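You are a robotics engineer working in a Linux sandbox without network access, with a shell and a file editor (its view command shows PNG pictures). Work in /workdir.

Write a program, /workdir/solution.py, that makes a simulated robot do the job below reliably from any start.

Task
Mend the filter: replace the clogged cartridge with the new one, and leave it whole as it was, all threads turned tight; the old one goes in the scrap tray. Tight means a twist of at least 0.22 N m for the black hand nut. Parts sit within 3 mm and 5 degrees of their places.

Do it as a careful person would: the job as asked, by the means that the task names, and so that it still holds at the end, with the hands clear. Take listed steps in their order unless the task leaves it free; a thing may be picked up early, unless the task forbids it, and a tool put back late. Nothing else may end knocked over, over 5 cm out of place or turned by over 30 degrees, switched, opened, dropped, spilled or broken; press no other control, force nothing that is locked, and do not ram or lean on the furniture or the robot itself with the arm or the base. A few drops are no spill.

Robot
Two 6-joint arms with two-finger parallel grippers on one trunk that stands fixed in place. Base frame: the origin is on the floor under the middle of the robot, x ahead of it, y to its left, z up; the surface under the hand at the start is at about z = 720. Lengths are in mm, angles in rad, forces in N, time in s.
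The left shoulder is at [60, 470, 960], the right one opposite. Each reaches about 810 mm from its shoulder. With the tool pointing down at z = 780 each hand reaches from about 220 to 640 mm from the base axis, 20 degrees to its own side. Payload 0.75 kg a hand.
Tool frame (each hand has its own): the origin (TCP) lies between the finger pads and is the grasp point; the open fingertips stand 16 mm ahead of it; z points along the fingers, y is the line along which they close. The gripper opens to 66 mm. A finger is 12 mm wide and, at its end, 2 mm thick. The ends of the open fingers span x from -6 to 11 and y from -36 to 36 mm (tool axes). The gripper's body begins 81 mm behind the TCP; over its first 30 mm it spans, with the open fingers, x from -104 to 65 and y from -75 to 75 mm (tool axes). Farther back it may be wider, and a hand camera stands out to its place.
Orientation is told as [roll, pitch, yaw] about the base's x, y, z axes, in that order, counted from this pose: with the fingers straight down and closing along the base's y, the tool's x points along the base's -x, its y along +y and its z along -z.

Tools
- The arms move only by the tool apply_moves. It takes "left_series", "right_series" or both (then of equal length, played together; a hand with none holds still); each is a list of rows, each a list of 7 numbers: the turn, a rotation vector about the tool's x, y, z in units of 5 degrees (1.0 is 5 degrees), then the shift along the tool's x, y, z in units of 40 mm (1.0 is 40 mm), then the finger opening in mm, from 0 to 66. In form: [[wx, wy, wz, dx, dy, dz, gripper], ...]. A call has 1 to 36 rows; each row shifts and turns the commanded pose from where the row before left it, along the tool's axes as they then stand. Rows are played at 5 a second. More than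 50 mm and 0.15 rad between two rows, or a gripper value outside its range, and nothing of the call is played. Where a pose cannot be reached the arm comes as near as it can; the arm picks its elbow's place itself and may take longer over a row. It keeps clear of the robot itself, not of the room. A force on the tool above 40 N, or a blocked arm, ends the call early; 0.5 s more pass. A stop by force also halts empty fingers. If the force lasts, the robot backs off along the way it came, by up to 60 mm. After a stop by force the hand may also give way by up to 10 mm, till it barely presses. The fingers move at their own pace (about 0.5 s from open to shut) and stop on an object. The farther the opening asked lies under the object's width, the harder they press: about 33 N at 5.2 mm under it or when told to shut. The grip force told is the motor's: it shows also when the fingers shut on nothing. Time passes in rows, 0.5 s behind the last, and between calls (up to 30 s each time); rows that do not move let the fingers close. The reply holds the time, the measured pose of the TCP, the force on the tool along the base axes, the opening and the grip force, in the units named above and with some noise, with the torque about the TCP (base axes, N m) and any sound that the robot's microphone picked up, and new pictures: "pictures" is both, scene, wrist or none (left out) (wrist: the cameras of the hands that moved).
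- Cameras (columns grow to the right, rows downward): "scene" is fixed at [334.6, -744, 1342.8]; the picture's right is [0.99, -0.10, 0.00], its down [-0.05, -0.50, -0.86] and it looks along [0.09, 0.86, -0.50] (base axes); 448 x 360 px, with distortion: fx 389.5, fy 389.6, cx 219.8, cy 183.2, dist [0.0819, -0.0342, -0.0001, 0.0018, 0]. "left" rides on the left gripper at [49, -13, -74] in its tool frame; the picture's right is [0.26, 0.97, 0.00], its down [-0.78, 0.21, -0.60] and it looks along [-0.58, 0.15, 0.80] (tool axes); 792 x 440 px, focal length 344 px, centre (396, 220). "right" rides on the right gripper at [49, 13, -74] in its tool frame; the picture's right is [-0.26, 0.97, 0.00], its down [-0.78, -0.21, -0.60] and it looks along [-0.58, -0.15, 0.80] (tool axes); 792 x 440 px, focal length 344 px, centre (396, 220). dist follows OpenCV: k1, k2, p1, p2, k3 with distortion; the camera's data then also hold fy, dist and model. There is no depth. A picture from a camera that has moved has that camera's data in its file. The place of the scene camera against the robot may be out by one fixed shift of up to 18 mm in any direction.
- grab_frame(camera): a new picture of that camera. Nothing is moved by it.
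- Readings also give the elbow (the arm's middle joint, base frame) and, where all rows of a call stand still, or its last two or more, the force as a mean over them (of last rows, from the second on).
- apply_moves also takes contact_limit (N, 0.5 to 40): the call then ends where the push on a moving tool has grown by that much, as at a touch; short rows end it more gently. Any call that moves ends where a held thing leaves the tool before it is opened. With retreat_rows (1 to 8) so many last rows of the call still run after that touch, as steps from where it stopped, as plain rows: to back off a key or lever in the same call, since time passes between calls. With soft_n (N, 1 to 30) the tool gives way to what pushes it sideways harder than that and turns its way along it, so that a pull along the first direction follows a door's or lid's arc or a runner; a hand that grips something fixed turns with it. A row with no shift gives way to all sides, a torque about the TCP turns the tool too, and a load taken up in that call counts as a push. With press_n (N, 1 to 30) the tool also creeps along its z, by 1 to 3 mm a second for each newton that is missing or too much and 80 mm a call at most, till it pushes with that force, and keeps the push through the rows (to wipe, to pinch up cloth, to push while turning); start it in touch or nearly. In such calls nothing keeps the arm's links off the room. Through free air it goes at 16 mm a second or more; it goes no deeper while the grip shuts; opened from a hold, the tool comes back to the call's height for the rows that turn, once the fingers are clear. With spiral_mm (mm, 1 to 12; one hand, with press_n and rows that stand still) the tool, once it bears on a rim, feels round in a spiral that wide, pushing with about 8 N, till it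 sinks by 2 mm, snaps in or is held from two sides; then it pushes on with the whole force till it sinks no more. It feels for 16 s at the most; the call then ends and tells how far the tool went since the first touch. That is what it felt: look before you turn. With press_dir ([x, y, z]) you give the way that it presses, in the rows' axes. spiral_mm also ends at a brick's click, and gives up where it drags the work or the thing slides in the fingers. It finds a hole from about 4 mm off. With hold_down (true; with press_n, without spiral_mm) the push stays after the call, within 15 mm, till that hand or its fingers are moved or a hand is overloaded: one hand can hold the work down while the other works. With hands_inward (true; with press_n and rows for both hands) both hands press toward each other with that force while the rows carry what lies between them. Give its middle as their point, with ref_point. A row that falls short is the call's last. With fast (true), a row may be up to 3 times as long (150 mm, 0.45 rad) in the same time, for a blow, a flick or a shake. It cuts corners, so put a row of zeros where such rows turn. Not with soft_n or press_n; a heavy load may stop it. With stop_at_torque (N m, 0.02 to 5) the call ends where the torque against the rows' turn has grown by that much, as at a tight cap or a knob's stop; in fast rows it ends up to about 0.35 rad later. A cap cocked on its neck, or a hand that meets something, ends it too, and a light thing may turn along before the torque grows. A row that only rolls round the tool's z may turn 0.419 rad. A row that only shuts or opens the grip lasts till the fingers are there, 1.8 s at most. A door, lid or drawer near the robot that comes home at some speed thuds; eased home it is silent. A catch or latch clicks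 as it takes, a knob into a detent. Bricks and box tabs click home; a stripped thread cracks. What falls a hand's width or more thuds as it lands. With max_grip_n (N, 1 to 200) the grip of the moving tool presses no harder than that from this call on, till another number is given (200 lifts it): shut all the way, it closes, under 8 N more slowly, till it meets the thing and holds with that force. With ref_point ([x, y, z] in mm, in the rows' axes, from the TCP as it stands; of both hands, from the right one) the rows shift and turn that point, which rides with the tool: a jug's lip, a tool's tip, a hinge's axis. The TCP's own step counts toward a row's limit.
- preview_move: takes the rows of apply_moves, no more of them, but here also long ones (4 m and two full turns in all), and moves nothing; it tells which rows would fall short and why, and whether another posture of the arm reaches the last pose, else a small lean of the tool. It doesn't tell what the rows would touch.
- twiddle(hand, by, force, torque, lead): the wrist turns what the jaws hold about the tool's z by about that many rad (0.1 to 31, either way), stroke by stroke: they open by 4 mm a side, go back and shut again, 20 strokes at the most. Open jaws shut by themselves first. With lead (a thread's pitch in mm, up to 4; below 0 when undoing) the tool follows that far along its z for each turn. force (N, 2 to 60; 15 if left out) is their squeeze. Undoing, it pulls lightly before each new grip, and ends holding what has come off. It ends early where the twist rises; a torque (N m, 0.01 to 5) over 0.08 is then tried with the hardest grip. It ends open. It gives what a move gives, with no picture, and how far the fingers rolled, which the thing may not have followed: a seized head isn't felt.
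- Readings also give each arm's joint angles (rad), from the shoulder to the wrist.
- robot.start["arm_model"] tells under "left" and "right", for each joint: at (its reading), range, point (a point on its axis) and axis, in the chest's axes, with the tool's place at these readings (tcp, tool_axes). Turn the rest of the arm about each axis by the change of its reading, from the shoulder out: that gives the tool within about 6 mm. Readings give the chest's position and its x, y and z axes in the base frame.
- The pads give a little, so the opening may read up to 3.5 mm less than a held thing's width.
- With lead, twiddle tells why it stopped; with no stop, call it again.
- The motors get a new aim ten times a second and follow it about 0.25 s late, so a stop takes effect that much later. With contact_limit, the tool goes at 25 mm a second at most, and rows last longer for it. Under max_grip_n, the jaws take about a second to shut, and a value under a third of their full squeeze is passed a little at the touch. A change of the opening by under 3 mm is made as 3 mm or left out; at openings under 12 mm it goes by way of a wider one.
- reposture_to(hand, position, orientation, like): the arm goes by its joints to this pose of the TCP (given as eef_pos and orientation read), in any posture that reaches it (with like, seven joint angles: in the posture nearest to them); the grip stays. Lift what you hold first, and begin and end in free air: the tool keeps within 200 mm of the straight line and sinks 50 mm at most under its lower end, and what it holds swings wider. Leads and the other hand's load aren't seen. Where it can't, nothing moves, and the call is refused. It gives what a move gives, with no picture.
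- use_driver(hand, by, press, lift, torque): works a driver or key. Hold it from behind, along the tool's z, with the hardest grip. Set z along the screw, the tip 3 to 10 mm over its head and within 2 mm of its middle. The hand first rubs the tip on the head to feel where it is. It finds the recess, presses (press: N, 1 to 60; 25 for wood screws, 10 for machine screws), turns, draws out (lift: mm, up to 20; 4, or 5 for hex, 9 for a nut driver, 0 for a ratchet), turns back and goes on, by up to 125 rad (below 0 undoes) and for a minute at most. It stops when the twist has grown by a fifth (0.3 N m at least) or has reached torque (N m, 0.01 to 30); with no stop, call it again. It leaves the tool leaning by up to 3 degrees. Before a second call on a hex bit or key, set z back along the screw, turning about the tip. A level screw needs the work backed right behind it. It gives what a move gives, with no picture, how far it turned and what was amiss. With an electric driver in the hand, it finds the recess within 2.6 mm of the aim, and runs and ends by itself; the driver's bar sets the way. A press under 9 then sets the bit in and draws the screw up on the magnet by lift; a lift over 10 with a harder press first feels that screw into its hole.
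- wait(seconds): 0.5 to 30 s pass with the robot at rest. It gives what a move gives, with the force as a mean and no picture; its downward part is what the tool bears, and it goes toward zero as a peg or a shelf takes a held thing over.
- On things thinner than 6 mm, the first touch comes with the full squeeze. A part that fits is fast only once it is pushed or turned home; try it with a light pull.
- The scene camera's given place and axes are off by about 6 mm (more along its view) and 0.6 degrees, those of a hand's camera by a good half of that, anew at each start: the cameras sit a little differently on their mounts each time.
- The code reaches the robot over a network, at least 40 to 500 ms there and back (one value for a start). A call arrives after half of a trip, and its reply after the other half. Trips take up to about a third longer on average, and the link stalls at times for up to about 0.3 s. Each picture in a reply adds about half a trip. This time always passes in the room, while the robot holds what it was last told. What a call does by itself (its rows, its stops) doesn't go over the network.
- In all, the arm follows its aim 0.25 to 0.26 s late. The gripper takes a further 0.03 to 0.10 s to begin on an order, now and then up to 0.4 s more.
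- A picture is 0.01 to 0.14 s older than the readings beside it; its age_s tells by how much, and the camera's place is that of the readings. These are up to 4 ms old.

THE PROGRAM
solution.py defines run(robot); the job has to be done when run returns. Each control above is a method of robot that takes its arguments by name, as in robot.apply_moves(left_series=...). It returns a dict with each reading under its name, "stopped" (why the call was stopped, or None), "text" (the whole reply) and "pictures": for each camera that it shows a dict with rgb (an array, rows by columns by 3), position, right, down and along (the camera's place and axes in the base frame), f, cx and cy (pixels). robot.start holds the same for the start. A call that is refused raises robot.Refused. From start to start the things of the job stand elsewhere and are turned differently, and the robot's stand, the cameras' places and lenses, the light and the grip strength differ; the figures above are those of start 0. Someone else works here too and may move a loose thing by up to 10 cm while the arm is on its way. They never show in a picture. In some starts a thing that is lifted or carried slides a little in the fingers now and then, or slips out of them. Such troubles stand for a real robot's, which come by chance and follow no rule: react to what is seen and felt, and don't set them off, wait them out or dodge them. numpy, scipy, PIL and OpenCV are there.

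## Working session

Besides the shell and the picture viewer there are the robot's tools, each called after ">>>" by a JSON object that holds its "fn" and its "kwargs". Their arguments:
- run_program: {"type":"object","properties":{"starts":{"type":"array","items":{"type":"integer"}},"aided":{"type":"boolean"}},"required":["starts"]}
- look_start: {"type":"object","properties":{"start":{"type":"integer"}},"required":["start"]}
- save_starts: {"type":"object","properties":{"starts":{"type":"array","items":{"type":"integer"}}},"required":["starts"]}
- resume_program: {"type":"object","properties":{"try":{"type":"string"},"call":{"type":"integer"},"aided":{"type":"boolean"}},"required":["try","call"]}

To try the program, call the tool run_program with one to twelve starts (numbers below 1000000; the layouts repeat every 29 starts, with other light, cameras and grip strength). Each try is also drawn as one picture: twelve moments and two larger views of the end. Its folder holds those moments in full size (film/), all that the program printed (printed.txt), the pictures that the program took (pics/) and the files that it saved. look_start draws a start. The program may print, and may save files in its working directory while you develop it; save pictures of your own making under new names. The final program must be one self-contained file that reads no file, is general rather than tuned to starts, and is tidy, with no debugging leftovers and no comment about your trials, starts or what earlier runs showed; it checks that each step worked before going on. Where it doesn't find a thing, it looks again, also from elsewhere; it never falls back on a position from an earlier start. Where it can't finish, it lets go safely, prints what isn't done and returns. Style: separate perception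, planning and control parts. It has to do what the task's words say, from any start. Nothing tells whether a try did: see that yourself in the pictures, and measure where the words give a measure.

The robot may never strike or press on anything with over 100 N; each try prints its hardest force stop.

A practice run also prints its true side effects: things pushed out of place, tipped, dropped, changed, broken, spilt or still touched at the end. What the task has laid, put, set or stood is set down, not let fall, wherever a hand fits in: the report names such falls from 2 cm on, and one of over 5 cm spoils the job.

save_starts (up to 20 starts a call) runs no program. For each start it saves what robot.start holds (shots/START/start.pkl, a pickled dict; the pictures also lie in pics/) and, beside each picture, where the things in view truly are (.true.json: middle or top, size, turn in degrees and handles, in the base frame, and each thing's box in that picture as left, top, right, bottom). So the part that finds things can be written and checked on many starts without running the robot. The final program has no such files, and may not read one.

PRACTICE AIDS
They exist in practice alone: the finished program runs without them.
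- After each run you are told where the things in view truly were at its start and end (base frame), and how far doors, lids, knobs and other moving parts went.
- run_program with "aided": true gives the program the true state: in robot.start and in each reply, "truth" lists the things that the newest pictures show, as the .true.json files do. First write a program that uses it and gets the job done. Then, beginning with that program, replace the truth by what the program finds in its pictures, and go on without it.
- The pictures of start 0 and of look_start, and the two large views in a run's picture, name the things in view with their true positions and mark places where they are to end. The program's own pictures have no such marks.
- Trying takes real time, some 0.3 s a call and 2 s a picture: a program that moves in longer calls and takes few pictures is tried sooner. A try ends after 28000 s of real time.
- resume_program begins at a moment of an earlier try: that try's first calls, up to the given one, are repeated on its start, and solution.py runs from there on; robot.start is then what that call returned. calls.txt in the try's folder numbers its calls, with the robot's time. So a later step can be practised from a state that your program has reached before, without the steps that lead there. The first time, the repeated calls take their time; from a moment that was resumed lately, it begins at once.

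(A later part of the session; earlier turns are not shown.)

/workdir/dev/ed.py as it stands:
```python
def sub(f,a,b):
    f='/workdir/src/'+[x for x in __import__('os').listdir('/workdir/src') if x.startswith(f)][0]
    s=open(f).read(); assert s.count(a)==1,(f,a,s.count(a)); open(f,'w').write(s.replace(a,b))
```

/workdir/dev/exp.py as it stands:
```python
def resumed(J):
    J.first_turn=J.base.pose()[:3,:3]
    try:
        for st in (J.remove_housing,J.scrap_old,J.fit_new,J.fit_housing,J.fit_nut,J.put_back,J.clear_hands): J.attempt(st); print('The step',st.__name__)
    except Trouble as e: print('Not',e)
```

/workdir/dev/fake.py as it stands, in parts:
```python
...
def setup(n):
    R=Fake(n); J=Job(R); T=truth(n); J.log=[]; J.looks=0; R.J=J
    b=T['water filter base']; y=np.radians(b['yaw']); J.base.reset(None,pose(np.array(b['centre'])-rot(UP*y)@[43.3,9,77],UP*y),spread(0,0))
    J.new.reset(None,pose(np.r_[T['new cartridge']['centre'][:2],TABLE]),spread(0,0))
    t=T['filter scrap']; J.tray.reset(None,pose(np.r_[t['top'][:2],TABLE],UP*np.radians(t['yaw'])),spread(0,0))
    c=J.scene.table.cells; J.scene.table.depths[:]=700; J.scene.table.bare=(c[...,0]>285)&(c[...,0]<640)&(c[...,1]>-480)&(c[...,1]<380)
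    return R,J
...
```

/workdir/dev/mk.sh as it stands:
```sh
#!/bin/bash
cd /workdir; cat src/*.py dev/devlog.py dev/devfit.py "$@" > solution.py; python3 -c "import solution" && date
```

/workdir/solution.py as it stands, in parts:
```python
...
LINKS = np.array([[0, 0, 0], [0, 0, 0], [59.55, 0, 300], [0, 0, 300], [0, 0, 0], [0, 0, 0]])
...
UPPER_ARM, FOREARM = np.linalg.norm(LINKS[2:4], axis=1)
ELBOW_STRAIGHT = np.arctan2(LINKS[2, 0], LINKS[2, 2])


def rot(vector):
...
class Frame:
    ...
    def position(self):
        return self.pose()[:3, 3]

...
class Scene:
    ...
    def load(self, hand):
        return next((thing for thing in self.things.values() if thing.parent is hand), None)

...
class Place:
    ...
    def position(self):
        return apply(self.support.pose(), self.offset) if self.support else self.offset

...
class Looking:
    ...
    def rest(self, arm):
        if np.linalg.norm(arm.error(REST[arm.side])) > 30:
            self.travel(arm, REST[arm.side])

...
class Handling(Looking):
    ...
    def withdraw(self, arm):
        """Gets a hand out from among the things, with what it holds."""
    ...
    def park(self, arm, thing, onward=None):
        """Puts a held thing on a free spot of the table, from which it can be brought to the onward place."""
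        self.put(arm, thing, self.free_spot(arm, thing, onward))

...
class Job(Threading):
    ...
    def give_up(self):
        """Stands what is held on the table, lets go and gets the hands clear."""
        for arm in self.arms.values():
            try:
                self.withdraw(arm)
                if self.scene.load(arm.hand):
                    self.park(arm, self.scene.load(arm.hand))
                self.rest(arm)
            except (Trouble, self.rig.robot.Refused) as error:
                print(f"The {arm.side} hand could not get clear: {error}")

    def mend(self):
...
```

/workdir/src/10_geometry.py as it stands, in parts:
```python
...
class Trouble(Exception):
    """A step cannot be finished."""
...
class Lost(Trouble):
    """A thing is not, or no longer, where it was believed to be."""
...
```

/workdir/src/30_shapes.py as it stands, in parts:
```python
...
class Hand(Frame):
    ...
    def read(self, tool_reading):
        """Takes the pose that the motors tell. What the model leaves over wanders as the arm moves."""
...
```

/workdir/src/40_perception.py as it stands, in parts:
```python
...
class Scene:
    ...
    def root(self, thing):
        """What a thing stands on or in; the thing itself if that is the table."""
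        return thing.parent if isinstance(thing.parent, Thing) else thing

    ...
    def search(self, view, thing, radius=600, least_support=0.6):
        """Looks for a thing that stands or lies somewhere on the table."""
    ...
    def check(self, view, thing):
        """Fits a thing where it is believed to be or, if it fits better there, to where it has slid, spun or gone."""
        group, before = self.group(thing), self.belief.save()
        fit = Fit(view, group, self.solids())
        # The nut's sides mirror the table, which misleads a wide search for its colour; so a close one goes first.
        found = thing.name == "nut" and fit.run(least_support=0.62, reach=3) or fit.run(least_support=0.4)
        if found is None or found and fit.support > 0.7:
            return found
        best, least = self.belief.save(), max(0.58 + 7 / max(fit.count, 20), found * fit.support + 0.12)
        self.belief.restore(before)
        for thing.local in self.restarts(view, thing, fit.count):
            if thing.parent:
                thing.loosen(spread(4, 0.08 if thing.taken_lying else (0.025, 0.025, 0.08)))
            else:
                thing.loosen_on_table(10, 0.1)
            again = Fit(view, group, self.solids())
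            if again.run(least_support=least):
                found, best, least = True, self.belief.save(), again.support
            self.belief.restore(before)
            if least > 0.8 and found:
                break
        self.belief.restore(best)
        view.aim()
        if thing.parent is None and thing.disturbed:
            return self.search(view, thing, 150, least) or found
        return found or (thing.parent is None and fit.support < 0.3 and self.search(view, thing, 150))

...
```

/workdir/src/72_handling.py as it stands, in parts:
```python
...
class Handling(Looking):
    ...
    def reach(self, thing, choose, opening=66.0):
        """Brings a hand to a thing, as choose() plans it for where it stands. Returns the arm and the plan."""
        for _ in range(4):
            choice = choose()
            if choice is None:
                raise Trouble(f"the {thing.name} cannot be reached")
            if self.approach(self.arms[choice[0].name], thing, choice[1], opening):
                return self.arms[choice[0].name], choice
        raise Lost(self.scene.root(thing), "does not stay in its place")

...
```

View /workdir/dev/m.png

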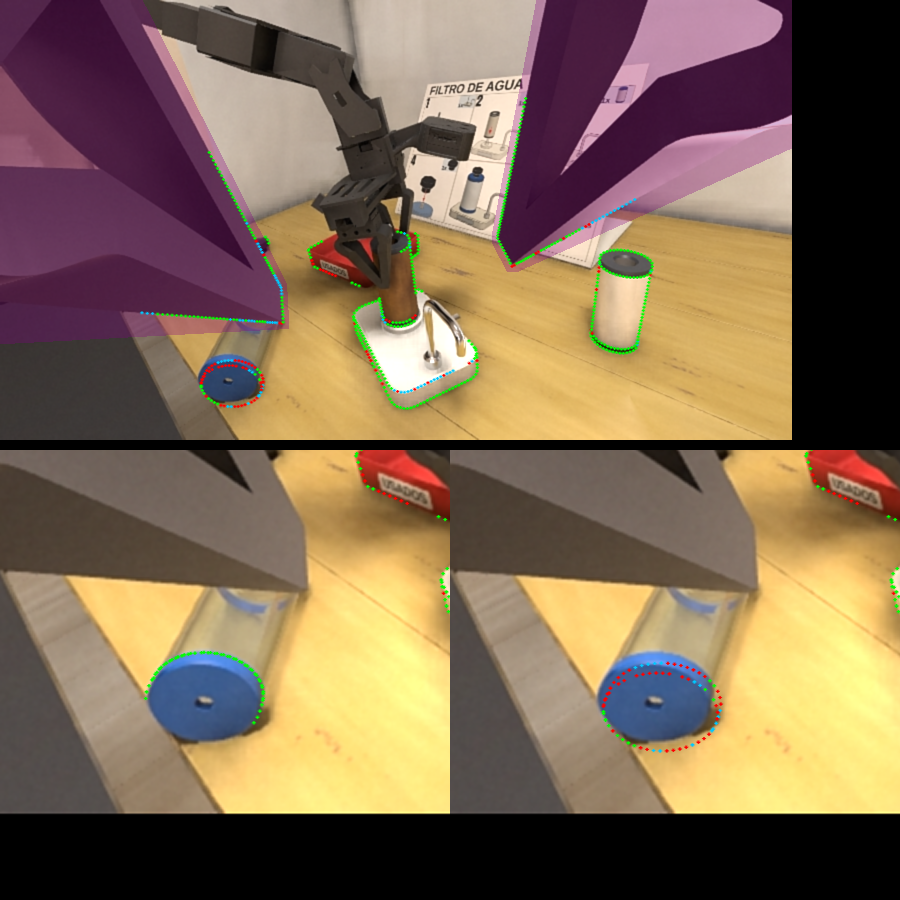

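```bash
cd /workdir && export OMP_NUM_THREADS=1 && python3 - <<'E'
exec(open('/workdir/dev/ed.py').read())
sub('40','''            return self.search(view, thing, 150, least) or found
''','''            return found and least > 0.85 or self.search(view, thing, 150, least) or found
''')
sub('72','''            if choice is None:
                raise Trouble(f"the {thing.name} cannot be reached")
''','''            if choice is None:
                raise Lost(self.scene.root(thing), "cannot be reached where it seems to be")
''')
E
python3 dev/y9.py 052_start3023 10 | cut -c1-200; python3 - <<'E'
exec(open('/workdir/dev/core.py').read())
E
sed -n 76,82p runs/052_start3023/calls.txt; head -3 runs/052_start3023/calls.txt; wc -l runs/052_start3023/calls.txt; python3 dev/snap.py 052_start3023 79 && dev/mk.sh dev/snapdata.py dev/full.py dev/exp.py
```

```text
10 5 new 115 0.94 0.3 | hous 57 0.88 1.1 | base 179 0.84 0.5 | tray 30 0.73 0.3 | hous NO 54 0.38 1.0 0.4s
76 203.4 s grab_frame
77 206.0 s apply_moves
78 207.8 s apply_moves
79 209.4 s apply_moves
80 211.4 s apply_moves
81 215.4 s apply_moves
82 216.6 s apply_moves
1 1.1 s reposture_to
2 3.8 s apply_moves
3 5.0 s reposture_to
338 runs/052_start3023/calls.txt
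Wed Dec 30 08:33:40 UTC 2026
```

```bash
cd /workdir && sed -n 306,311p runs/052_start3023/calls.txt
```

```text
306 685.5 s apply_moves
307 687.1 s apply_moves
308 689.5 s apply_moves
309 690.0 s grab_frame
310 696.1 s reposture_to
311 697.5 s apply_moves
```

>>> {"fn": "resume_program", "kwargs": {"try": "052_start3023", "call": 308}}

```text
start 3023: the program ran to its end; ended at 1112 s after 193 calls; force stops 0; side effects: none; picture: runs/053_start3023/film.png
truly, at the start (base frame, mm): water filter base middle [396.0, 7.0, 797.0], turned -113.0 degrees; new cartridge middle [539.0, -143.0, 770.0], turned 178.0 degrees; clear filter housing middle [405.0, 50.0, 805.0], turned -113.0 degrees; black hand nut middle [405.0, 50.0, 877.0], turned -113.0 degrees; clogged cartridge middle [405.0, 50.0, 804.0], turned -113.0 degrees; filter scrap top [510.0, 240.0, 724.0], turned -87.0 degrees; scrap tray middle [510.0, 240.0, 737.0], turned -87.0 degrees
truly, at the end (base frame, mm): water filter base middle [386.0, 11.0, 797.0], turned -122.0 degrees; new cartridge middle [401.0, 52.0, 804.0], turned -167.0 degrees; clear filter housing middle [401.0, 52.0, 805.0], turned -62.0 degrees; black hand nut middle [402.0, 52.0, 877.0], turned -8.0 degrees; clogged cartridge middle [513.0, 238.0, 774.0], turned -79.0 degrees; filter scrap top [510.0, 240.0, 724.0], turned -87.0 degrees; scrap tray middle [510.0, 240.0, 737.0], turned -87.0 degrees
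settles [10  3  2  1  3  1] calls 194 t 1112.1
The step remove_housing | The step scrap_old | The step fit_new | Trouble: the housing cannot be reached where it seems to be | The step fit_housing | #184 twist 0.41 | #185 twist 0.49 | The step fit_nut | The step put_back | The step clear_hands
AT ['#0']
```

```bash
cd /workdir && export OMP_NUM_THREADS=1 && cp -r src bak/src_1230e && cat src/*.py > solution.py && python3 -c "import solution; print('ok')" && wc -l solution.py && awk 'length>120{print FILENAME": "FNR}' solution.py; grep -n -i -E "print\(|open\(|pickle|truth|debug|trial|earlier run|start [0-9]|TODO|imwrite" solution.py; python3 -m pyflakes solution.py 2>&1 | head; cat src/20_estimation.py
```

```text
ok
2230 solution.py
2190:                print(f"Trouble: {error}")
2205:                print(f"The {arm.side} hand could not get clear: {error}")
2226:        print("Not done: " + "; ".join(undone) + "." if undone else "The filter is mended.")
python3.13: No module named pyflakes


# ======================================================================================
# Estimation: one Kalman filter over the arms' errors and the things' poses
# ======================================================================================

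def spread(shift, turn):
    """Six standard deviations; either half may be given as one number or as three."""
    return np.r_[np.broadcast_to(shift, 3), np.broadcast_to(turn, 3)].astype(float)


class Belief:
    """The covariance of the errors of all frames, six numbers for each."""

    def __init__(self):
        self.frames = []
        self.covariance = np.zeros((0, 0))

    def add(self, frame, sigma):
        self.frames.append(frame)
        self.covariance = block_diag(self.covariance, np.diag(sigma ** 2))
        return slice(len(self.covariance) - 6, len(self.covariance))

    def save(self):
        return self.covariance.copy(), [(frame.parent, frame.local) for frame in self.frames]

    def restore(self, saved):
        self.covariance = saved[0].copy()
        for frame, (parent, local) in zip(self.frames, saved[1]):
            frame.parent, frame.local = parent, local

    def update(self, measure, stages):
        """Iterated update; returns by how many standard deviations the frames had to move.

        measure(stage) gives the Jacobian of what was measured, its information matrix and its pull.
        """
        total = np.zeros(len(self.covariance))
        for stage in stages:
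            jacobian, information, pull = measure(stage)
            cross = self.covariance @ jacobian.T
            weight = np.linalg.inv(np.eye(len(pull)) + information @ jacobian @ cross)
            force = weight @ (pull + information @ jacobian @ total)
            step, total = cross @ force - total, cross @ force
            for frame in self.frames:
                frame.correct(step[frame.index])
        self.covariance -= cross @ weight @ information @ cross.T
        self.covariance = (self.covariance + self.covariance.T) / 2
        return np.sqrt(max(force @ jacobian @ total, 0.0))


class Frame:
    """A pose against a parent frame (None: the room), known up to a small motion in its own axes."""

    def __init__(self, belief, parent, local, sigma=np.zeros(6)):
        self.belief, self.parent, self.local = belief, parent, local
        self.index = belief.add(self, sigma)

    def pose(self):
        return self.parent.pose() @ self.local if self.parent else self.local

    def position(self):
        return self.pose()[:3, 3]

    def motions(self):
        return adjoint(self.pose())

    def jacobian(self):
        result = self.parent.jacobian() if self.parent else np.zeros((6, len(self.belief.covariance)))
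        result[:, self.index] += self.motions()
        return result

    def correct(self, step):
        self.local = self.local @ pose(step[:3], step[3:])

    def loosen(self, sigma, axes=np.eye(3)):
        """Adds uncertainty, along the frame's own axes or along others that are given in them."""
        both = block_diag(axes, axes)
        self.belief.covariance[self.index, self.index] += both @ np.diag(sigma ** 2) @ both.T

    def reset(self, parent, local, sigma=np.zeros(6)):
        self.parent, self.local = parent, local
        self.belief.covariance[self.index] = self.belief.covariance[:, self.index] = 0
        self.loosen(sigma)


class Linkage(Frame):
    """The end of an arm: its joints are read with fixed offsets, which are what is estimated."""

    def __init__(self, belief, shoulder, sigma):
        super().__init__(belief, shoulder, np.zeros(6), sigma)
        self.reading = np.zeros(6)

    def pose(self):
        return self.pose_at(self.reading)

    def motions(self):
        return adjoint(self.parent.pose()) @ forward(self.reading + self.local)[1]

    def correct(self, step):
        self.local = self.local + step

    def pose_at(self, reading):
        return self.parent.pose() @ forward(reading + self.local)[0]

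    def reading_for(self, tool):
        return backward(inverse(self.parent.pose()) @ tool) - self.local
```

```bash
cd /workdir && python3 - <<'E'
import ast,re
s=open('solution.py').read(); t=ast.parse(s)
names=[]
for n in ast.walk(t):
    if isinstance(n,(ast.FunctionDef,ast.ClassDef)): names.append(n.name)
for n in t.body:
    if isinstance(n,ast.Assign):
        for x in ast.walk(n.targets[0]):
            if isinstance(x,ast.Name): names.append(x.id)
for n in sorted(set(names)):
    if len(re.findall(r'\b'+n+r'\b',s))<2 and not n.startswith('__'): print('unused',n)
for a in sorted(set(re.findall(r'self\.(\w+)',s))):
    if len(re.findall(r'\b'+a+r'\b',s))<2: print('attr once',a)
E
grep -n "#" solution.py | grep -v "# ===" | cut -c1-170
```

```text
32:# Geometry
44:TRUNK_FRONT, TRUNK_TOP = 200.0, 830.0  # of the slab that bears the arms, with the margin that the robot keeps
139:# Estimation: one Kalman filter over the arms' errors and the things' poses
245:# Perception, part 1: the shapes and colours of the things
248:# Mean and spread of ln(blue/green), ln(red/green) and ln(green), each less that of the table top.
301:# Every thing has its origin in the middle of its underside; the base has it under the rod.
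317:# Glossy sides can mirror the table and vanish against it; the rims of these top faces show then.
324:# How high above the table each part's underside lies in the whole filter.
326:# The angles from upright at which a part that has fallen over can come to rest.
328:# What the fingers read in a grip; the base is gripped by the housing that is screwed onto it.
332:# The hand, in the tool frame. A finger's points are given outwards from the face of its pad.
363:        self.disturbed = False  # it has been lost, and may have fallen over
364:        self.over_rod = False  # it has been lost there, and may have slid down
365:        self.taken_lying = False  # so its weight can swing it about the pads
439:# Perception, part 2: fitting outlines to pictures
462:        self.maps["ground"] = self.maps["wood"] + self.maps["red"]  # the table top or the tray
566:                            # No edge shows against a piece of the same colour behind it, either.
619:                hits.append(hit[hit > 0] if part in TOP_FACES.values() else hit)  # a rim need not show
623:            common = rows.T @ weights / (weights.sum() + 1 / 0.35 ** 2)  # blur widens a whole outline alike
709:        # Colours hardly tell how a small thing lies, so for one that may have toppled every stance gets its try.
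723:        self.depths = np.full(len(self.cells), 570.0)  # how far ahead each row of cells is open
748:        top = 4 * (z - TABLE)  # the height is known far better than the rest
899:        # The nut's sides mirror the table, which misleads a wide search for its colour; so a close one goes first.
934:# Control: soft joints with friction, driven to true poses
953:    SCATTER = np.array([1.0, 2.5, 3.0, 1.2, 3.0, 2.0]) / 1000  # of where a joint comes to rest
954:    EASING = np.array([0.5, 3.0, 2.5, 0.5, 2.0, 0.0]) / 1000  # so much less friction shows in a short move
955:    SAG = np.array([0, 38, 0, 0, 60, 0]) / 1e6  # rad for each mm of lever, under the arm's own weight
956:    GIVE = np.array([0, 3.1, 2.5, 0, 13, 0]) / 1e6  # the same, for each newton at the tool
962:        self.doubt = np.tile(np.diag([1.0, 0.4]), (6, 1, 1))  # of each joint's bias and friction, in scatters
1145:# Planning: reach, clearance, viewpoints, grasps, free places and ways
1150:CARRY_LEVEL = TABLE + ROD_TOP + 14  # the underside of a carried thing clears everything that stands about
1154:TURNING_RANGE = 566.0  # from a shoulder, within which an upright hand can turn the nut and lift it
1297:    # ---- clearance and ways ----
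1358:    # ---- grasps and places ----
1433:            thing.swap_ends()  # they are alike
1531:    # ---- shifting the whole filter ----
1552:            for swing, tilt in product(swings, (0.45, 0.6, 0.3)):  # a tilted hand keeps the elbow bent
1562:# The job, part 1: moving about and looking
1566:SURVEY_ROUNDS = [(450, 0.0), (450, 0.5), (450, -0.5), (370, 0.25), (370, -0.25)]  # distance and swing of the camera
1576:        self.first_turn = None  # how the base stood at the beginning
1577:        self.shifted = np.zeros(3)  # how far the hands have slid the filter
1677:# The job, part 2: taking things and standing them somewhere
1683:# The stretches of its way down the rod, in heights above its seat, on which a part can catch.
1706:    # ---- taking ----
1759:        held[1, 3] -= apply(held, UP * GRIP_HEIGHT[thing.name])[1]  # the pads have centred it
1812:    # ---- standing ----
1949:# The job, part 3: undoing the nut and doing it up
1953:SWING = 2.6  # the hand rolls so far to either side
1954:TIGHT = 0.42  # N m at the wrist: 0.22 are asked for, and the wrist's friction and noise take up to 0.1
1955:TIGHT_ENOUGH = 0.33  # where the twist gets no higher, because the pads or the base slip
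1956:LOOSE = 0.2  # a nut that runs freely stays under this
1957:DRAGGING = 0.12  # with much more than this, the nut would spin the base
1958:SEAT_STIFFNESS = 1.3  # N m for each rad, once the nut bears on the housing
2049:            # An odd stroke comes first, so that the nut leaves the thread in the middle of a whole one.
2120:# The job, part 4: the steps in their order, and what to do when one fails
2223:                undone.append(name)  # the old cartridge is off the rod, so the filter can still be made whole
```

```bash
cd /workdir && export OMP_NUM_THREADS=1 && python3 - <<'E'
exec(open('/workdir/dev/ed.py').read())
sub('10','''TRUNK_FRONT, TRUNK_TOP = 200.0, 830.0  # of the slab that bears the arms, with the margin that the robot keeps
''','')
sub('10','''ELBOW_STRAIGHT = np.arctan2(LINKS[2, 0], LINKS[2, 2])
''','''ELBOW_STRAIGHT = np.arctan2(LINKS[2, 0], LINKS[2, 2])
TRUNK_FRONT, TRUNK_TOP = 200.0, 830.0  # of the slab that bears the arms, with the margin that the robot keeps
''')
sub('80','''        """Stands what is held on the table, lets go and gets the hands clear."""
        for arm in self.arms.values():
            try:
                self.withdraw(arm)
                if self.scene.load(arm.hand):
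                    self.park(arm, self.scene.load(arm.hand))
                self.rest(arm)
            except (Trouble, self.rig.robot.Refused) as error:
                print(f"The {arm.side} hand could not get clear: {error}")
''','''        """Stands what is held on the table, or else lays it there, lets go and gets the hands clear."""
        for put_down, arm in product((self.park, self.lay_down), self.arms.values()):
            try:
                self.withdraw(arm)
                if self.scene.load(arm.hand):
                    put_down(arm, self.scene.load(arm.hand))
                self.rest(arm)
            except (Trouble, self.rig.robot.Refused) as error:
                print(f"Trouble in getting the {arm.side} hand clear: {error}")
''')
E
cat > dev/t5.py <<'E'
exec(open('/workdir/dev/fake.py').read().split("if __name__")[0])
for n in (0,2):
    R,J=setup(n)
    def bad(arm,thing,place): raise Trouble('test')
    J.mount=bad
    if n==2:
        sd=J.set_down
        J.set_down=lambda arm,thing,place: bad(arm,thing,place) if thing is J.new else sd(arm,thing,place)
    J.mend(); print(n,' '.join(J.log),[ (a.hand.position().round(),J.scene.load(a.hand)) for a in J.arms.values()])
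E
python3 dev/t5.py 2>&1 | grep -v "^Trouble: test" | cut -c1-300; cat src/*.py > solution.py && python3 -c "import solution" && md5sum solution.py && rm -rf bak/src_1230e && cp -r src bak/src_1230e && cp solution.py bak/final_1230e.py; python3 -c "print([(n,n%29) for n in range(600100,600112)])"
```

```text
Not done: put the new cartridge in; put the housing on; do the nut up tight; put the filter back in its place; get the hands clear.
0 nut r0.00 ->(399,-359,l0.0,t0.01) hou r0.15 ->(540,-380,l0.0,t0.15) old r0.15 ->(380,50,l0.0,t0.15) old l0.15 ->tray new r0.15 ->(380,-200,l0.0,t0.15) [(array([ 270.,  320., 1060.]), None), (array([ 270., -320., 1060.]), None)]
Trouble in getting the right hand clear: test
Not done: put the new cartridge in; put the housing on; do the nut up tight; put the filter back in its place; get the hands clear.
2 nut l0.00 ->(380,280,l0.0,t0.01) hou l0.15 ->(480,240,l0.0,t0.15) old l0.15 ->tray new r0.60 [(array([ 270.,  320., 1060.]), None), (array([ 270., -320., 1060.]), None)]
aeb41bad4384fb72e5013de2f776078f  solution.py
[(600100, 3), (600101, 4), (600102, 5), (600103, 6), (600104, 7), (600105, 8), (600106, 9), (600107, 10), (600108, 11), (600109, 12), (600110, 13), (600111, 14)]
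```

>>> {"fn": "run_program", "kwargs": {"starts": [600100,600101,600102,600103,600104,600105,600106,600107,600108,600109,600110,600111]}}

```text
start 600100: the program ran to its end; ended at 755 s after 427 calls; force stops 0; side effects: none; picture: runs/054_start600100/film.png
truly, at the start (base frame, mm): water filter base middle [388.0, -73.0, 797.0], turned -86.0 degrees; new cartridge middle [464.0, -262.0, 770.0], turned -143.0 degrees; clear filter housing middle [376.0, -31.0, 805.0], turned -86.0 degrees; black hand nut middle [376.0, -31.0, 877.0], turned -86.0 degrees; clogged cartridge middle [376.0, -31.0, 804.0], turned -86.0 degrees; filter scrap top [560.0, 140.0, 724.0], turned -87.0 degrees
truly, at the end (base frame, mm): water filter base middle [382.0, -71.0, 797.0], turned -80.0 degrees; new cartridge middle [366.0, -30.0, 804.0], turned -120.0 degrees; clear filter housing middle [366.0, -30.0, 805.0], turned -82.0 degrees; black hand nut middle [366.0, -30.0, 877.0], turned 65.0 degrees; clogged cartridge middle [562.0, 140.0, 774.0], turned -52.0 degrees; filter scrap top [560.0, 140.0, 724.0], turned -87.0 degrees
The filter is mended.

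start 600101: the program ran to its end; ended at 848 s after 422 calls; force stops 0; side effects: none; picture: runs/054_start600101/film.png
truly, at the start (base frame, mm): water filter base middle [435.0, 21.0, 797.0], turned -98.0 degrees; new cartridge middle [541.0, -156.0, 770.0], turned -56.0 degrees; clear filter housing middle [432.0, 65.0, 805.0], turned -98.0 degrees; black hand nut middle [432.0, 65.0, 877.0], turned -98.0 degrees; clogged cartridge middle [432.0, 65.0, 804.0], turned -98.0 degrees; filter scrap top [560.0, 290.0, 724.0], turned -87.0 degrees
truly, at the end (base frame, mm): water filter base middle [439.0, 24.0, 797.0], turned -106.0 degrees; new cartridge middle [443.0, 67.0, 804.0], turned -35.0 degrees; clear filter housing middle [442.0, 67.0, 805.0], turned -111.0 degrees; black hand nut middle [442.0, 67.0, 877.0], turned 47.0 degrees; clogged cartridge middle [562.0, 290.0, 774.0], turned -69.0 degrees; filter scrap top [560.0, 290.0, 724.0], turned -87.0 degrees; scrap tray middle [560.0, 290.0, 737.0], turned -87.0 degrees
The filter is mended.

start 600102: the program ran to its end; ended at 765 s after 435 calls; force stops 0; side effects: none; picture: runs/054_start600102/film.png
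truly, at the start (base frame, mm): water filter base middle [511.0, 73.0, 797.0], turned -122.0 degrees; new cartridge middle [413.0, -91.0, 770.0], turned -1.0 degrees; clear filter housing middle [526.0, 114.0, 805.0], turned -122.0 degrees; black hand nut middle [526.0, 114.0, 877.0], turned -122.0 degrees; clogged cartridge middle [526.0, 114.0, 804.0], turned -122.0 degrees; filter scrap top [610.0, 290.0, 724.0], turned -87.0 degrees
truly, at the end (base frame, mm): water filter base middle [509.0, 74.0, 797.0], turned -120.0 degrees; new cartridge middle [522.0, 115.0, 804.0], turned 16.0 degrees; clear filter housing middle [522.0, 115.0, 805.0], turned -130.0 degrees; black hand nut middle [522.0, 115.0, 877.0], turned 68.0 degrees; clogged cartridge middle [614.0, 290.0, 774.0], turned -88.0 degrees; filter scrap top [610.0, 290.0, 724.0], turned -87.0 degrees
The filter is mended.

start 600103: the program ran to its end; ended at 798 s after 454 calls; force stops 0; side effects: none; picture: runs/054_start600103/film.png
truly, at the start (base frame, mm): water filter base middle [465.0, 19.0, 797.0], turned -78.0 degrees; new cartridge middle [453.0, -216.0, 770.0], turned -22.0 degrees; clear filter housing middle [447.0, 59.0, 805.0], turned -78.0 degrees; black hand nut middle [447.0, 59.0, 877.0], turned -78.0 degrees; clogged cartridge middle [447.0, 59.0, 804.0], turned -78.0 degrees; filter scrap top [510.0, 290.0, 724.0], turned -87.0 degrees; scrap tray middle [510.0, 290.0, 737.0], turned -87.0 degrees
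truly, at the end (base frame, mm): water filter base middle [470.0, 24.0, 797.0], turned -84.0 degrees; new cartridge middle [456.0, 66.0, 804.0], turned -123.0 degrees; clear filter housing middle [456.0, 65.0, 805.0], turned -81.0 degrees; black hand nut middle [456.0, 66.0, 877.0], turned 94.0 degrees; clogged cartridge middle [512.0, 290.0, 774.0], turned -53.0 degrees; filter scrap top [510.0, 290.0, 724.0], turned -87.0 degrees; scrap tray middle [510.0, 290.0, 737.0], turned -87.0 degrees
The filter is mended.

start 600104: the program ran to its end; ended at 765 s after 391 calls; force stops 0; side effects: none; picture: runs/054_start600104/film.png
truly, at the start (base frame, mm): water filter base middle [396.0, 7.0, 797.0], turned -113.0 degrees; new cartridge middle [539.0, -143.0, 770.0], turned 178.0 degrees; clear filter housing middle [405.0, 50.0, 805.0], turned -113.0 degrees; black hand nut middle [405.0, 50.0, 877.0], turned -113.0 degrees; clogged cartridge middle [405.0, 50.0, 804.0], turned -113.0 degrees; filter scrap top [510.0, 240.0, 724.0], turned -87.0 degrees; scrap tray middle [510.0, 240.0, 737.0], turned -87.0 degrees
truly, at the end (base frame, mm): water filter base middle [395.0, 8.0, 797.0], turned -114.0 degrees; new cartridge middle [405.0, 51.0, 804.0], turned -158.0 degrees; clear filter housing middle [404.0, 51.0, 805.0], turned -123.0 degrees; black hand nut middle [405.0, 51.0, 877.0], turned 36.0 degrees; clogged cartridge middle [513.0, 241.0, 774.0], turned -82.0 degrees; filter scrap top [510.0, 240.0, 724.0], turned -87.0 degrees; scrap tray middle [510.0, 240.0, 737.0], turned -87.0 degrees
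The filter is mended.

start 600105: the program ran to its end; ended at 866 s after 452 calls; force stops 0; side effects: none; picture: runs/054_start600105/film.png
truly, at the start (base frame, mm): water filter base middle [425.0, -204.0, 797.0], turned -60.0 degrees; new cartridge middle [616.0, -230.0, 770.0], turned -1.0 degrees; clear filter housing middle [396.0, -172.0, 805.0], turned -60.0 degrees; black hand nut middle [396.0, -172.0, 877.0], turned -60.0 degrees; clogged cartridge middle [396.0, -172.0, 804.0], turned -60.0 degrees; filter scrap top [560.0, 140.0, 724.0], turned -87.0 degrees; scrap tray middle [560.0, 140.0, 737.0], turned -87.0 degrees
truly, at the end (base frame, mm): water filter base middle [427.0, -201.0, 797.0], turned -58.0 degrees; new cartridge middle [398.0, -170.0, 804.0], turned 5.0 degrees; clear filter housing middle [397.0, -170.0, 805.0], turned -61.0 degrees; black hand nut middle [397.0, -169.0, 877.0], turned 70.0 degrees; clogged cartridge middle [563.0, 143.0, 774.0], turned 69.0 degrees; filter scrap top [560.0, 140.0, 724.0], turned -87.0 degrees
Trouble: the old cartridge does not come to stand
The filter is mended.

start 600106: the program ran to its end; ended at 741 s after 409 calls; force stops 0; side effects: none; picture: runs/054_start600106/film.png
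truly, at the start (base frame, mm): water filter base middle [440.0, -132.0, 797.0], turned -73.0 degrees; new cartridge middle [688.0, -212.0, 770.0], turned 33.0 degrees; clear filter housing middle [419.0, -94.0, 805.0], turned -73.0 degrees; black hand nut middle [419.0, -94.0, 877.0], turned -73.0 degrees; clogged cartridge middle [419.0, -94.0, 804.0], turned -73.0 degrees; filter scrap top [610.0, 190.0, 724.0], turned -87.0 degrees
truly, at the end (base frame, mm): water filter base middle [441.0, -131.0, 797.0], turned -71.0 degrees; new cartridge middle [420.0, -93.0, 804.0], turned -79.0 degrees; clear filter housing middle [419.0, -94.0, 805.0], turned -76.0 degrees; black hand nut middle [419.0, -93.0, 877.0], turned -35.0 degrees; clogged cartridge middle [612.0, 188.0, 774.0], turned -37.0 degrees; filter scrap top [610.0, 190.0, 724.0], turned -87.0 degrees
The filter is mended.

start 600107: the program ran to its end; ended at 724 s after 419 calls; force stops 0; side effects: none; picture: runs/054_start600107/film.png
truly, at the start (base frame, mm): water filter base middle [414.0, 45.0, 797.0], turned -68.0 degrees; new cartridge middle [599.0, -105.0, 770.0], turned 66.0 degrees; clear filter housing middle [390.0, 81.0, 805.0], turned -68.0 degrees; black hand nut middle [390.0, 81.0, 877.0], turned -68.0 degrees; clogged cartridge middle [390.0, 81.0, 804.0], turned -68.0 degrees; filter scrap top [610.0, 140.0, 724.0], turned -87.0 degrees; scrap tray middle [610.0, 140.0, 737.0], turned -87.0 degrees
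truly, at the end (base frame, mm): water filter base middle [414.0, 47.0, 797.0], turned -72.0 degrees; new cartridge middle [392.0, 84.0, 804.0], turned 86.0 degrees; clear filter housing middle [392.0, 84.0, 805.0], turned -160.0 degrees; black hand nut middle [392.0, 85.0, 877.0], turned 94.0 degrees; clogged cartridge middle [612.0, 137.0, 774.0], turned -50.0 degrees; filter scrap top [610.0, 140.0, 724.0], turned -87.0 degrees
The filter is mended.

start 600108: the program ran to its end; ended at 791 s after 434 calls; force stops 0; side effects: none; picture: runs/054_start600108/film.png
truly, at the start (base frame, mm): water filter base middle [439.0, -14.0, 797.0], turned -76.0 degrees; new cartridge middle [400.0, -294.0, 770.0], turned -80.0 degrees; clear filter housing middle [419.0, 26.0, 805.0], turned -76.0 degrees; black hand nut middle [419.0, 26.0, 877.0], turned -76.0 degrees; clogged cartridge middle [419.0, 26.0, 804.0], turned -76.0 degrees; filter scrap top [560.0, 190.0, 724.0], turned -87.0 degrees; scrap tray middle [560.0, 190.0, 737.0], turned -87.0 degrees
truly, at the end (base frame, mm): water filter base middle [434.0, -12.0, 797.0], turned -77.0 degrees; new cartridge middle [416.0, 28.0, 804.0], turned 153.0 degrees; clear filter housing middle [416.0, 27.0, 805.0], turned -72.0 degrees; black hand nut middle [416.0, 28.0, 877.0], turned 130.0 degrees; clogged cartridge middle [564.0, 191.0, 774.0], turned -48.0 degrees; filter scrap top [560.0, 190.0, 724.0], turned -87.0 degrees
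The filter is mended.

start 600109: the program ran to its end; ended at 872 s after 430 calls; force stops 0; side effects: none; picture: runs/054_start600109/film.png
truly, at the start (base frame, mm): water filter base middle [441.0, -273.0, 797.0], turned -122.0 degrees; new cartridge middle [529.0, -64.0, 770.0], turned -27.0 degrees; clear filter housing middle [456.0, -232.0, 805.0], turned -122.0 degrees; black hand nut middle [456.0, -232.0, 877.0], turned -122.0 degrees; clogged cartridge middle [456.0, -232.0, 804.0], turned -122.0 degrees; filter scrap top [610.0, 190.0, 724.0], turned -87.0 degrees
truly, at the end (base frame, mm): water filter base middle [441.0, -270.0, 797.0], turned -120.0 degrees; new cartridge middle [455.0, -229.0, 804.0], turned -39.0 degrees; clear filter housing middle [455.0, -229.0, 805.0], turned -118.0 degrees; black hand nut middle [455.0, -229.0, 877.0], turned 18.0 degrees; clogged cartridge middle [615.0, 191.0, 774.0], turned -73.0 degrees; filter scrap top [610.0, 190.0, 724.0], turned -87.0 degrees
The filter is mended.

start 600110: the program ran to its end; ended at 766 s after 407 calls; force stops 0; side effects: none; picture: runs/054_start600110/film.png
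truly, at the start (base frame, mm): water filter base middle [346.0, -227.0, 797.0], turned -134.0 degrees; new cartridge middle [373.0, -46.0, 770.0], turned 110.0 degrees; clear filter housing middle [369.0, -190.0, 805.0], turned -134.0 degrees; black hand nut middle [369.0, -190.0, 877.0], turned -134.0 degrees; clogged cartridge middle [369.0, -190.0, 804.0], turned -134.0 degrees; filter scrap top [460.0, 140.0, 724.0], turned -87.0 degrees; scrap tray middle [460.0, 140.0, 737.0], turned -87.0 degrees
truly, at the end (base frame, mm): water filter base middle [345.0, -227.0, 797.0], turned -138.0 degrees; new cartridge middle [371.0, -191.0, 804.0], turned 96.0 degrees; clear filter housing middle [372.0, -191.0, 805.0], turned -141.0 degrees; black hand nut middle [371.0, -192.0, 877.0], turned 14.0 degrees; clogged cartridge middle [467.0, 148.0, 774.0], turned -43.0 degrees; filter scrap top [460.0, 140.0, 724.0], turned -87.0 degrees; scrap tray middle [460.0, 140.0, 737.0], turned -87.0 degrees
Trouble: the nut is not seen
The filter is mended.

start 600111: the program ran to its end; ended at 841 s after 391 calls; force stops 0; side effects: none; picture: runs/054_start600111/film.png
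truly, at the start (base frame, mm): water filter base middle [334.0, -253.0, 797.0], turned -116.0 degrees; new cartridge middle [498.0, -166.0, 770.0], turned 131.0 degrees; clear filter housing middle [345.0, -211.0, 805.0], turned -116.0 degrees; black hand nut middle [345.0, -211.0, 877.0], turned -116.0 degrees; clogged cartridge middle [345.0, -211.0, 804.0], turned -116.0 degrees; filter scrap top [346.0, -22.0, 724.0], turned -87.0 degrees
truly, at the end (base frame, mm): water filter base middle [338.0, -254.0, 797.0], turned -112.0 degrees; new cartridge middle [346.0, -212.0, 804.0], turned 134.0 degrees; clear filter housing middle [346.0, -212.0, 805.0], turned -116.0 degrees; black hand nut middle [346.0, -211.0, 877.0], turned 32.0 degrees; clogged cartridge middle [349.0, -18.0, 774.0], turned -100.0 degrees; filter scrap top [346.0, -22.0, 724.0], turned -87.0 degrees
The filter is mended.
```

View /workdir/runs/054_start600105/film.png

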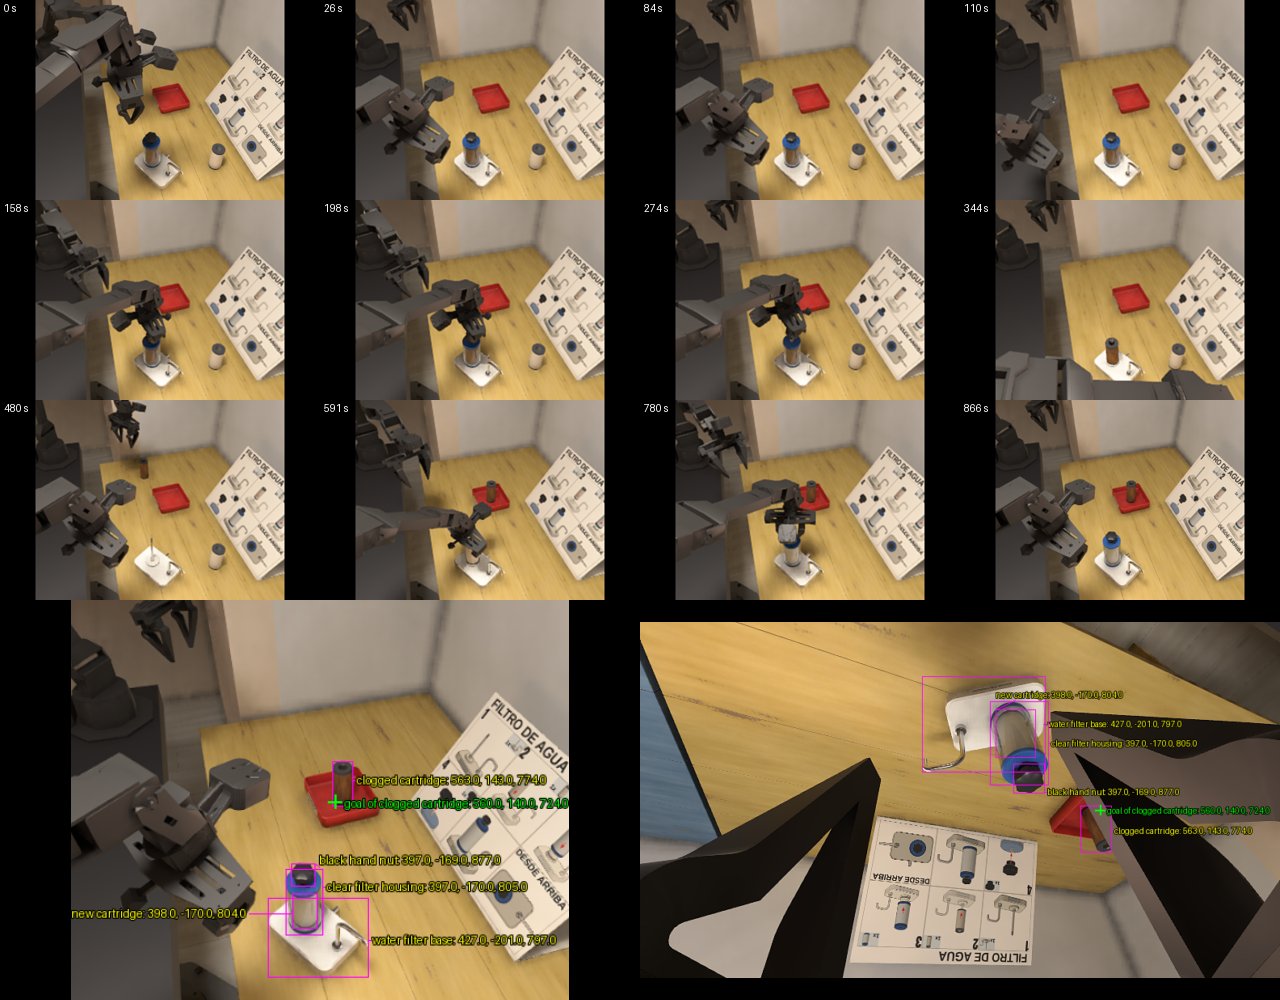

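View /workdir/runs/054_start600110/film.png

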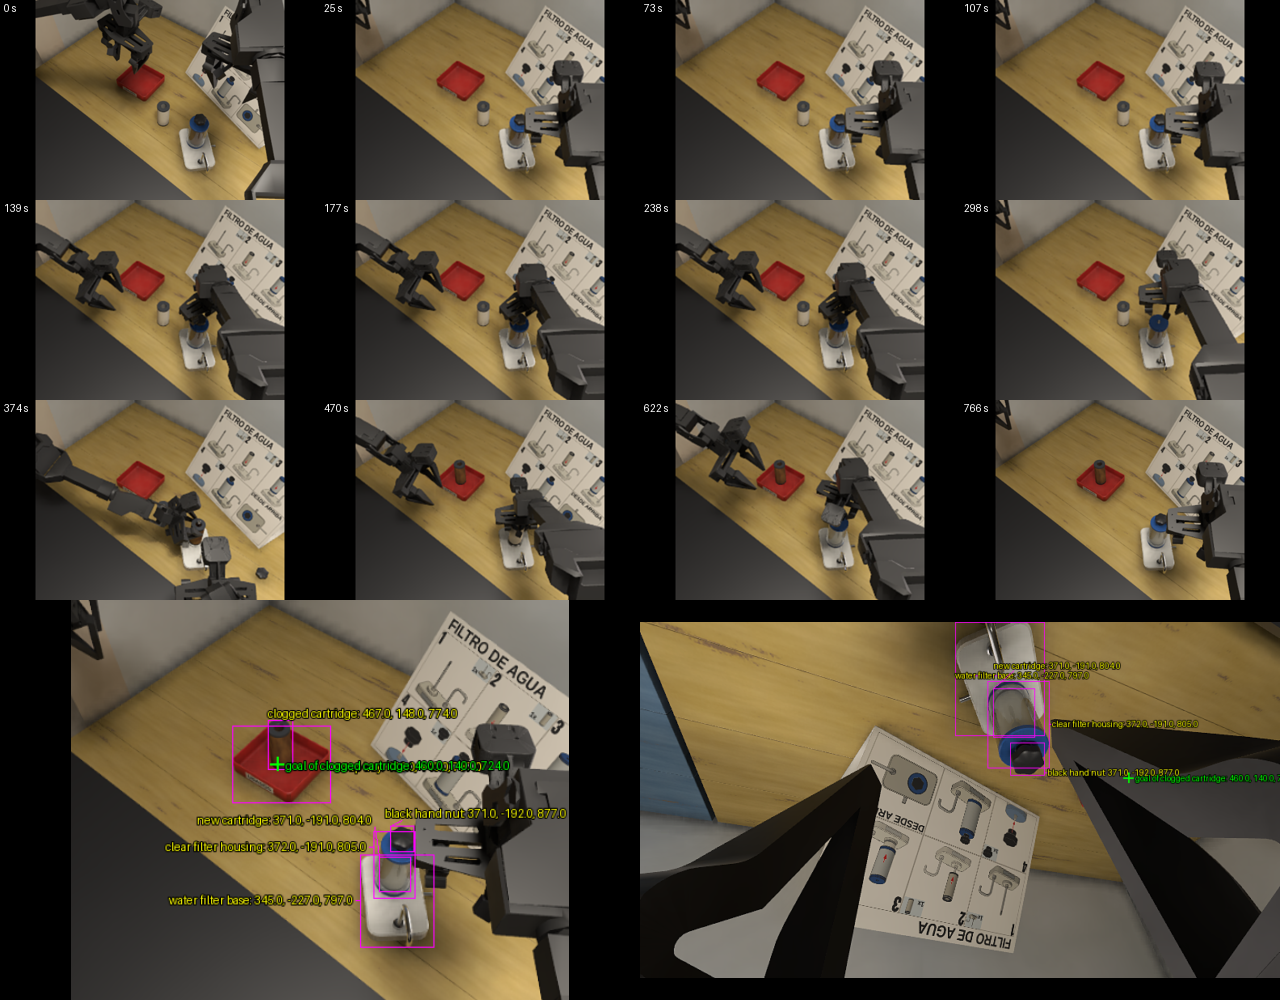

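```bash
cd /workdir && md5sum solution.py bak/final_1230e.py; ls runs/054_start600105; ls runs/054_start600105/pics | wc -l; ls runs/054_start600105/pics | head -6; head -5 runs/054_start600105/calls.txt
```

```text
aeb41bad4384fb72e5013de2f776078f  solution.py
aeb41bad4384fb72e5013de2f776078f  bak/final_1230e.py
calls.txt
film
film.png
pics
printed.txt
solution.py
226
000_left.json
000_left.png
000_right.json
000_right.png
000_scene.json
000_scene.png
1 0.9 s reposture_to
2 4.8 s apply_moves
3 5.6 s reposture_to
4 8.1 s apply_moves
5 11.8 s apply_moves
```

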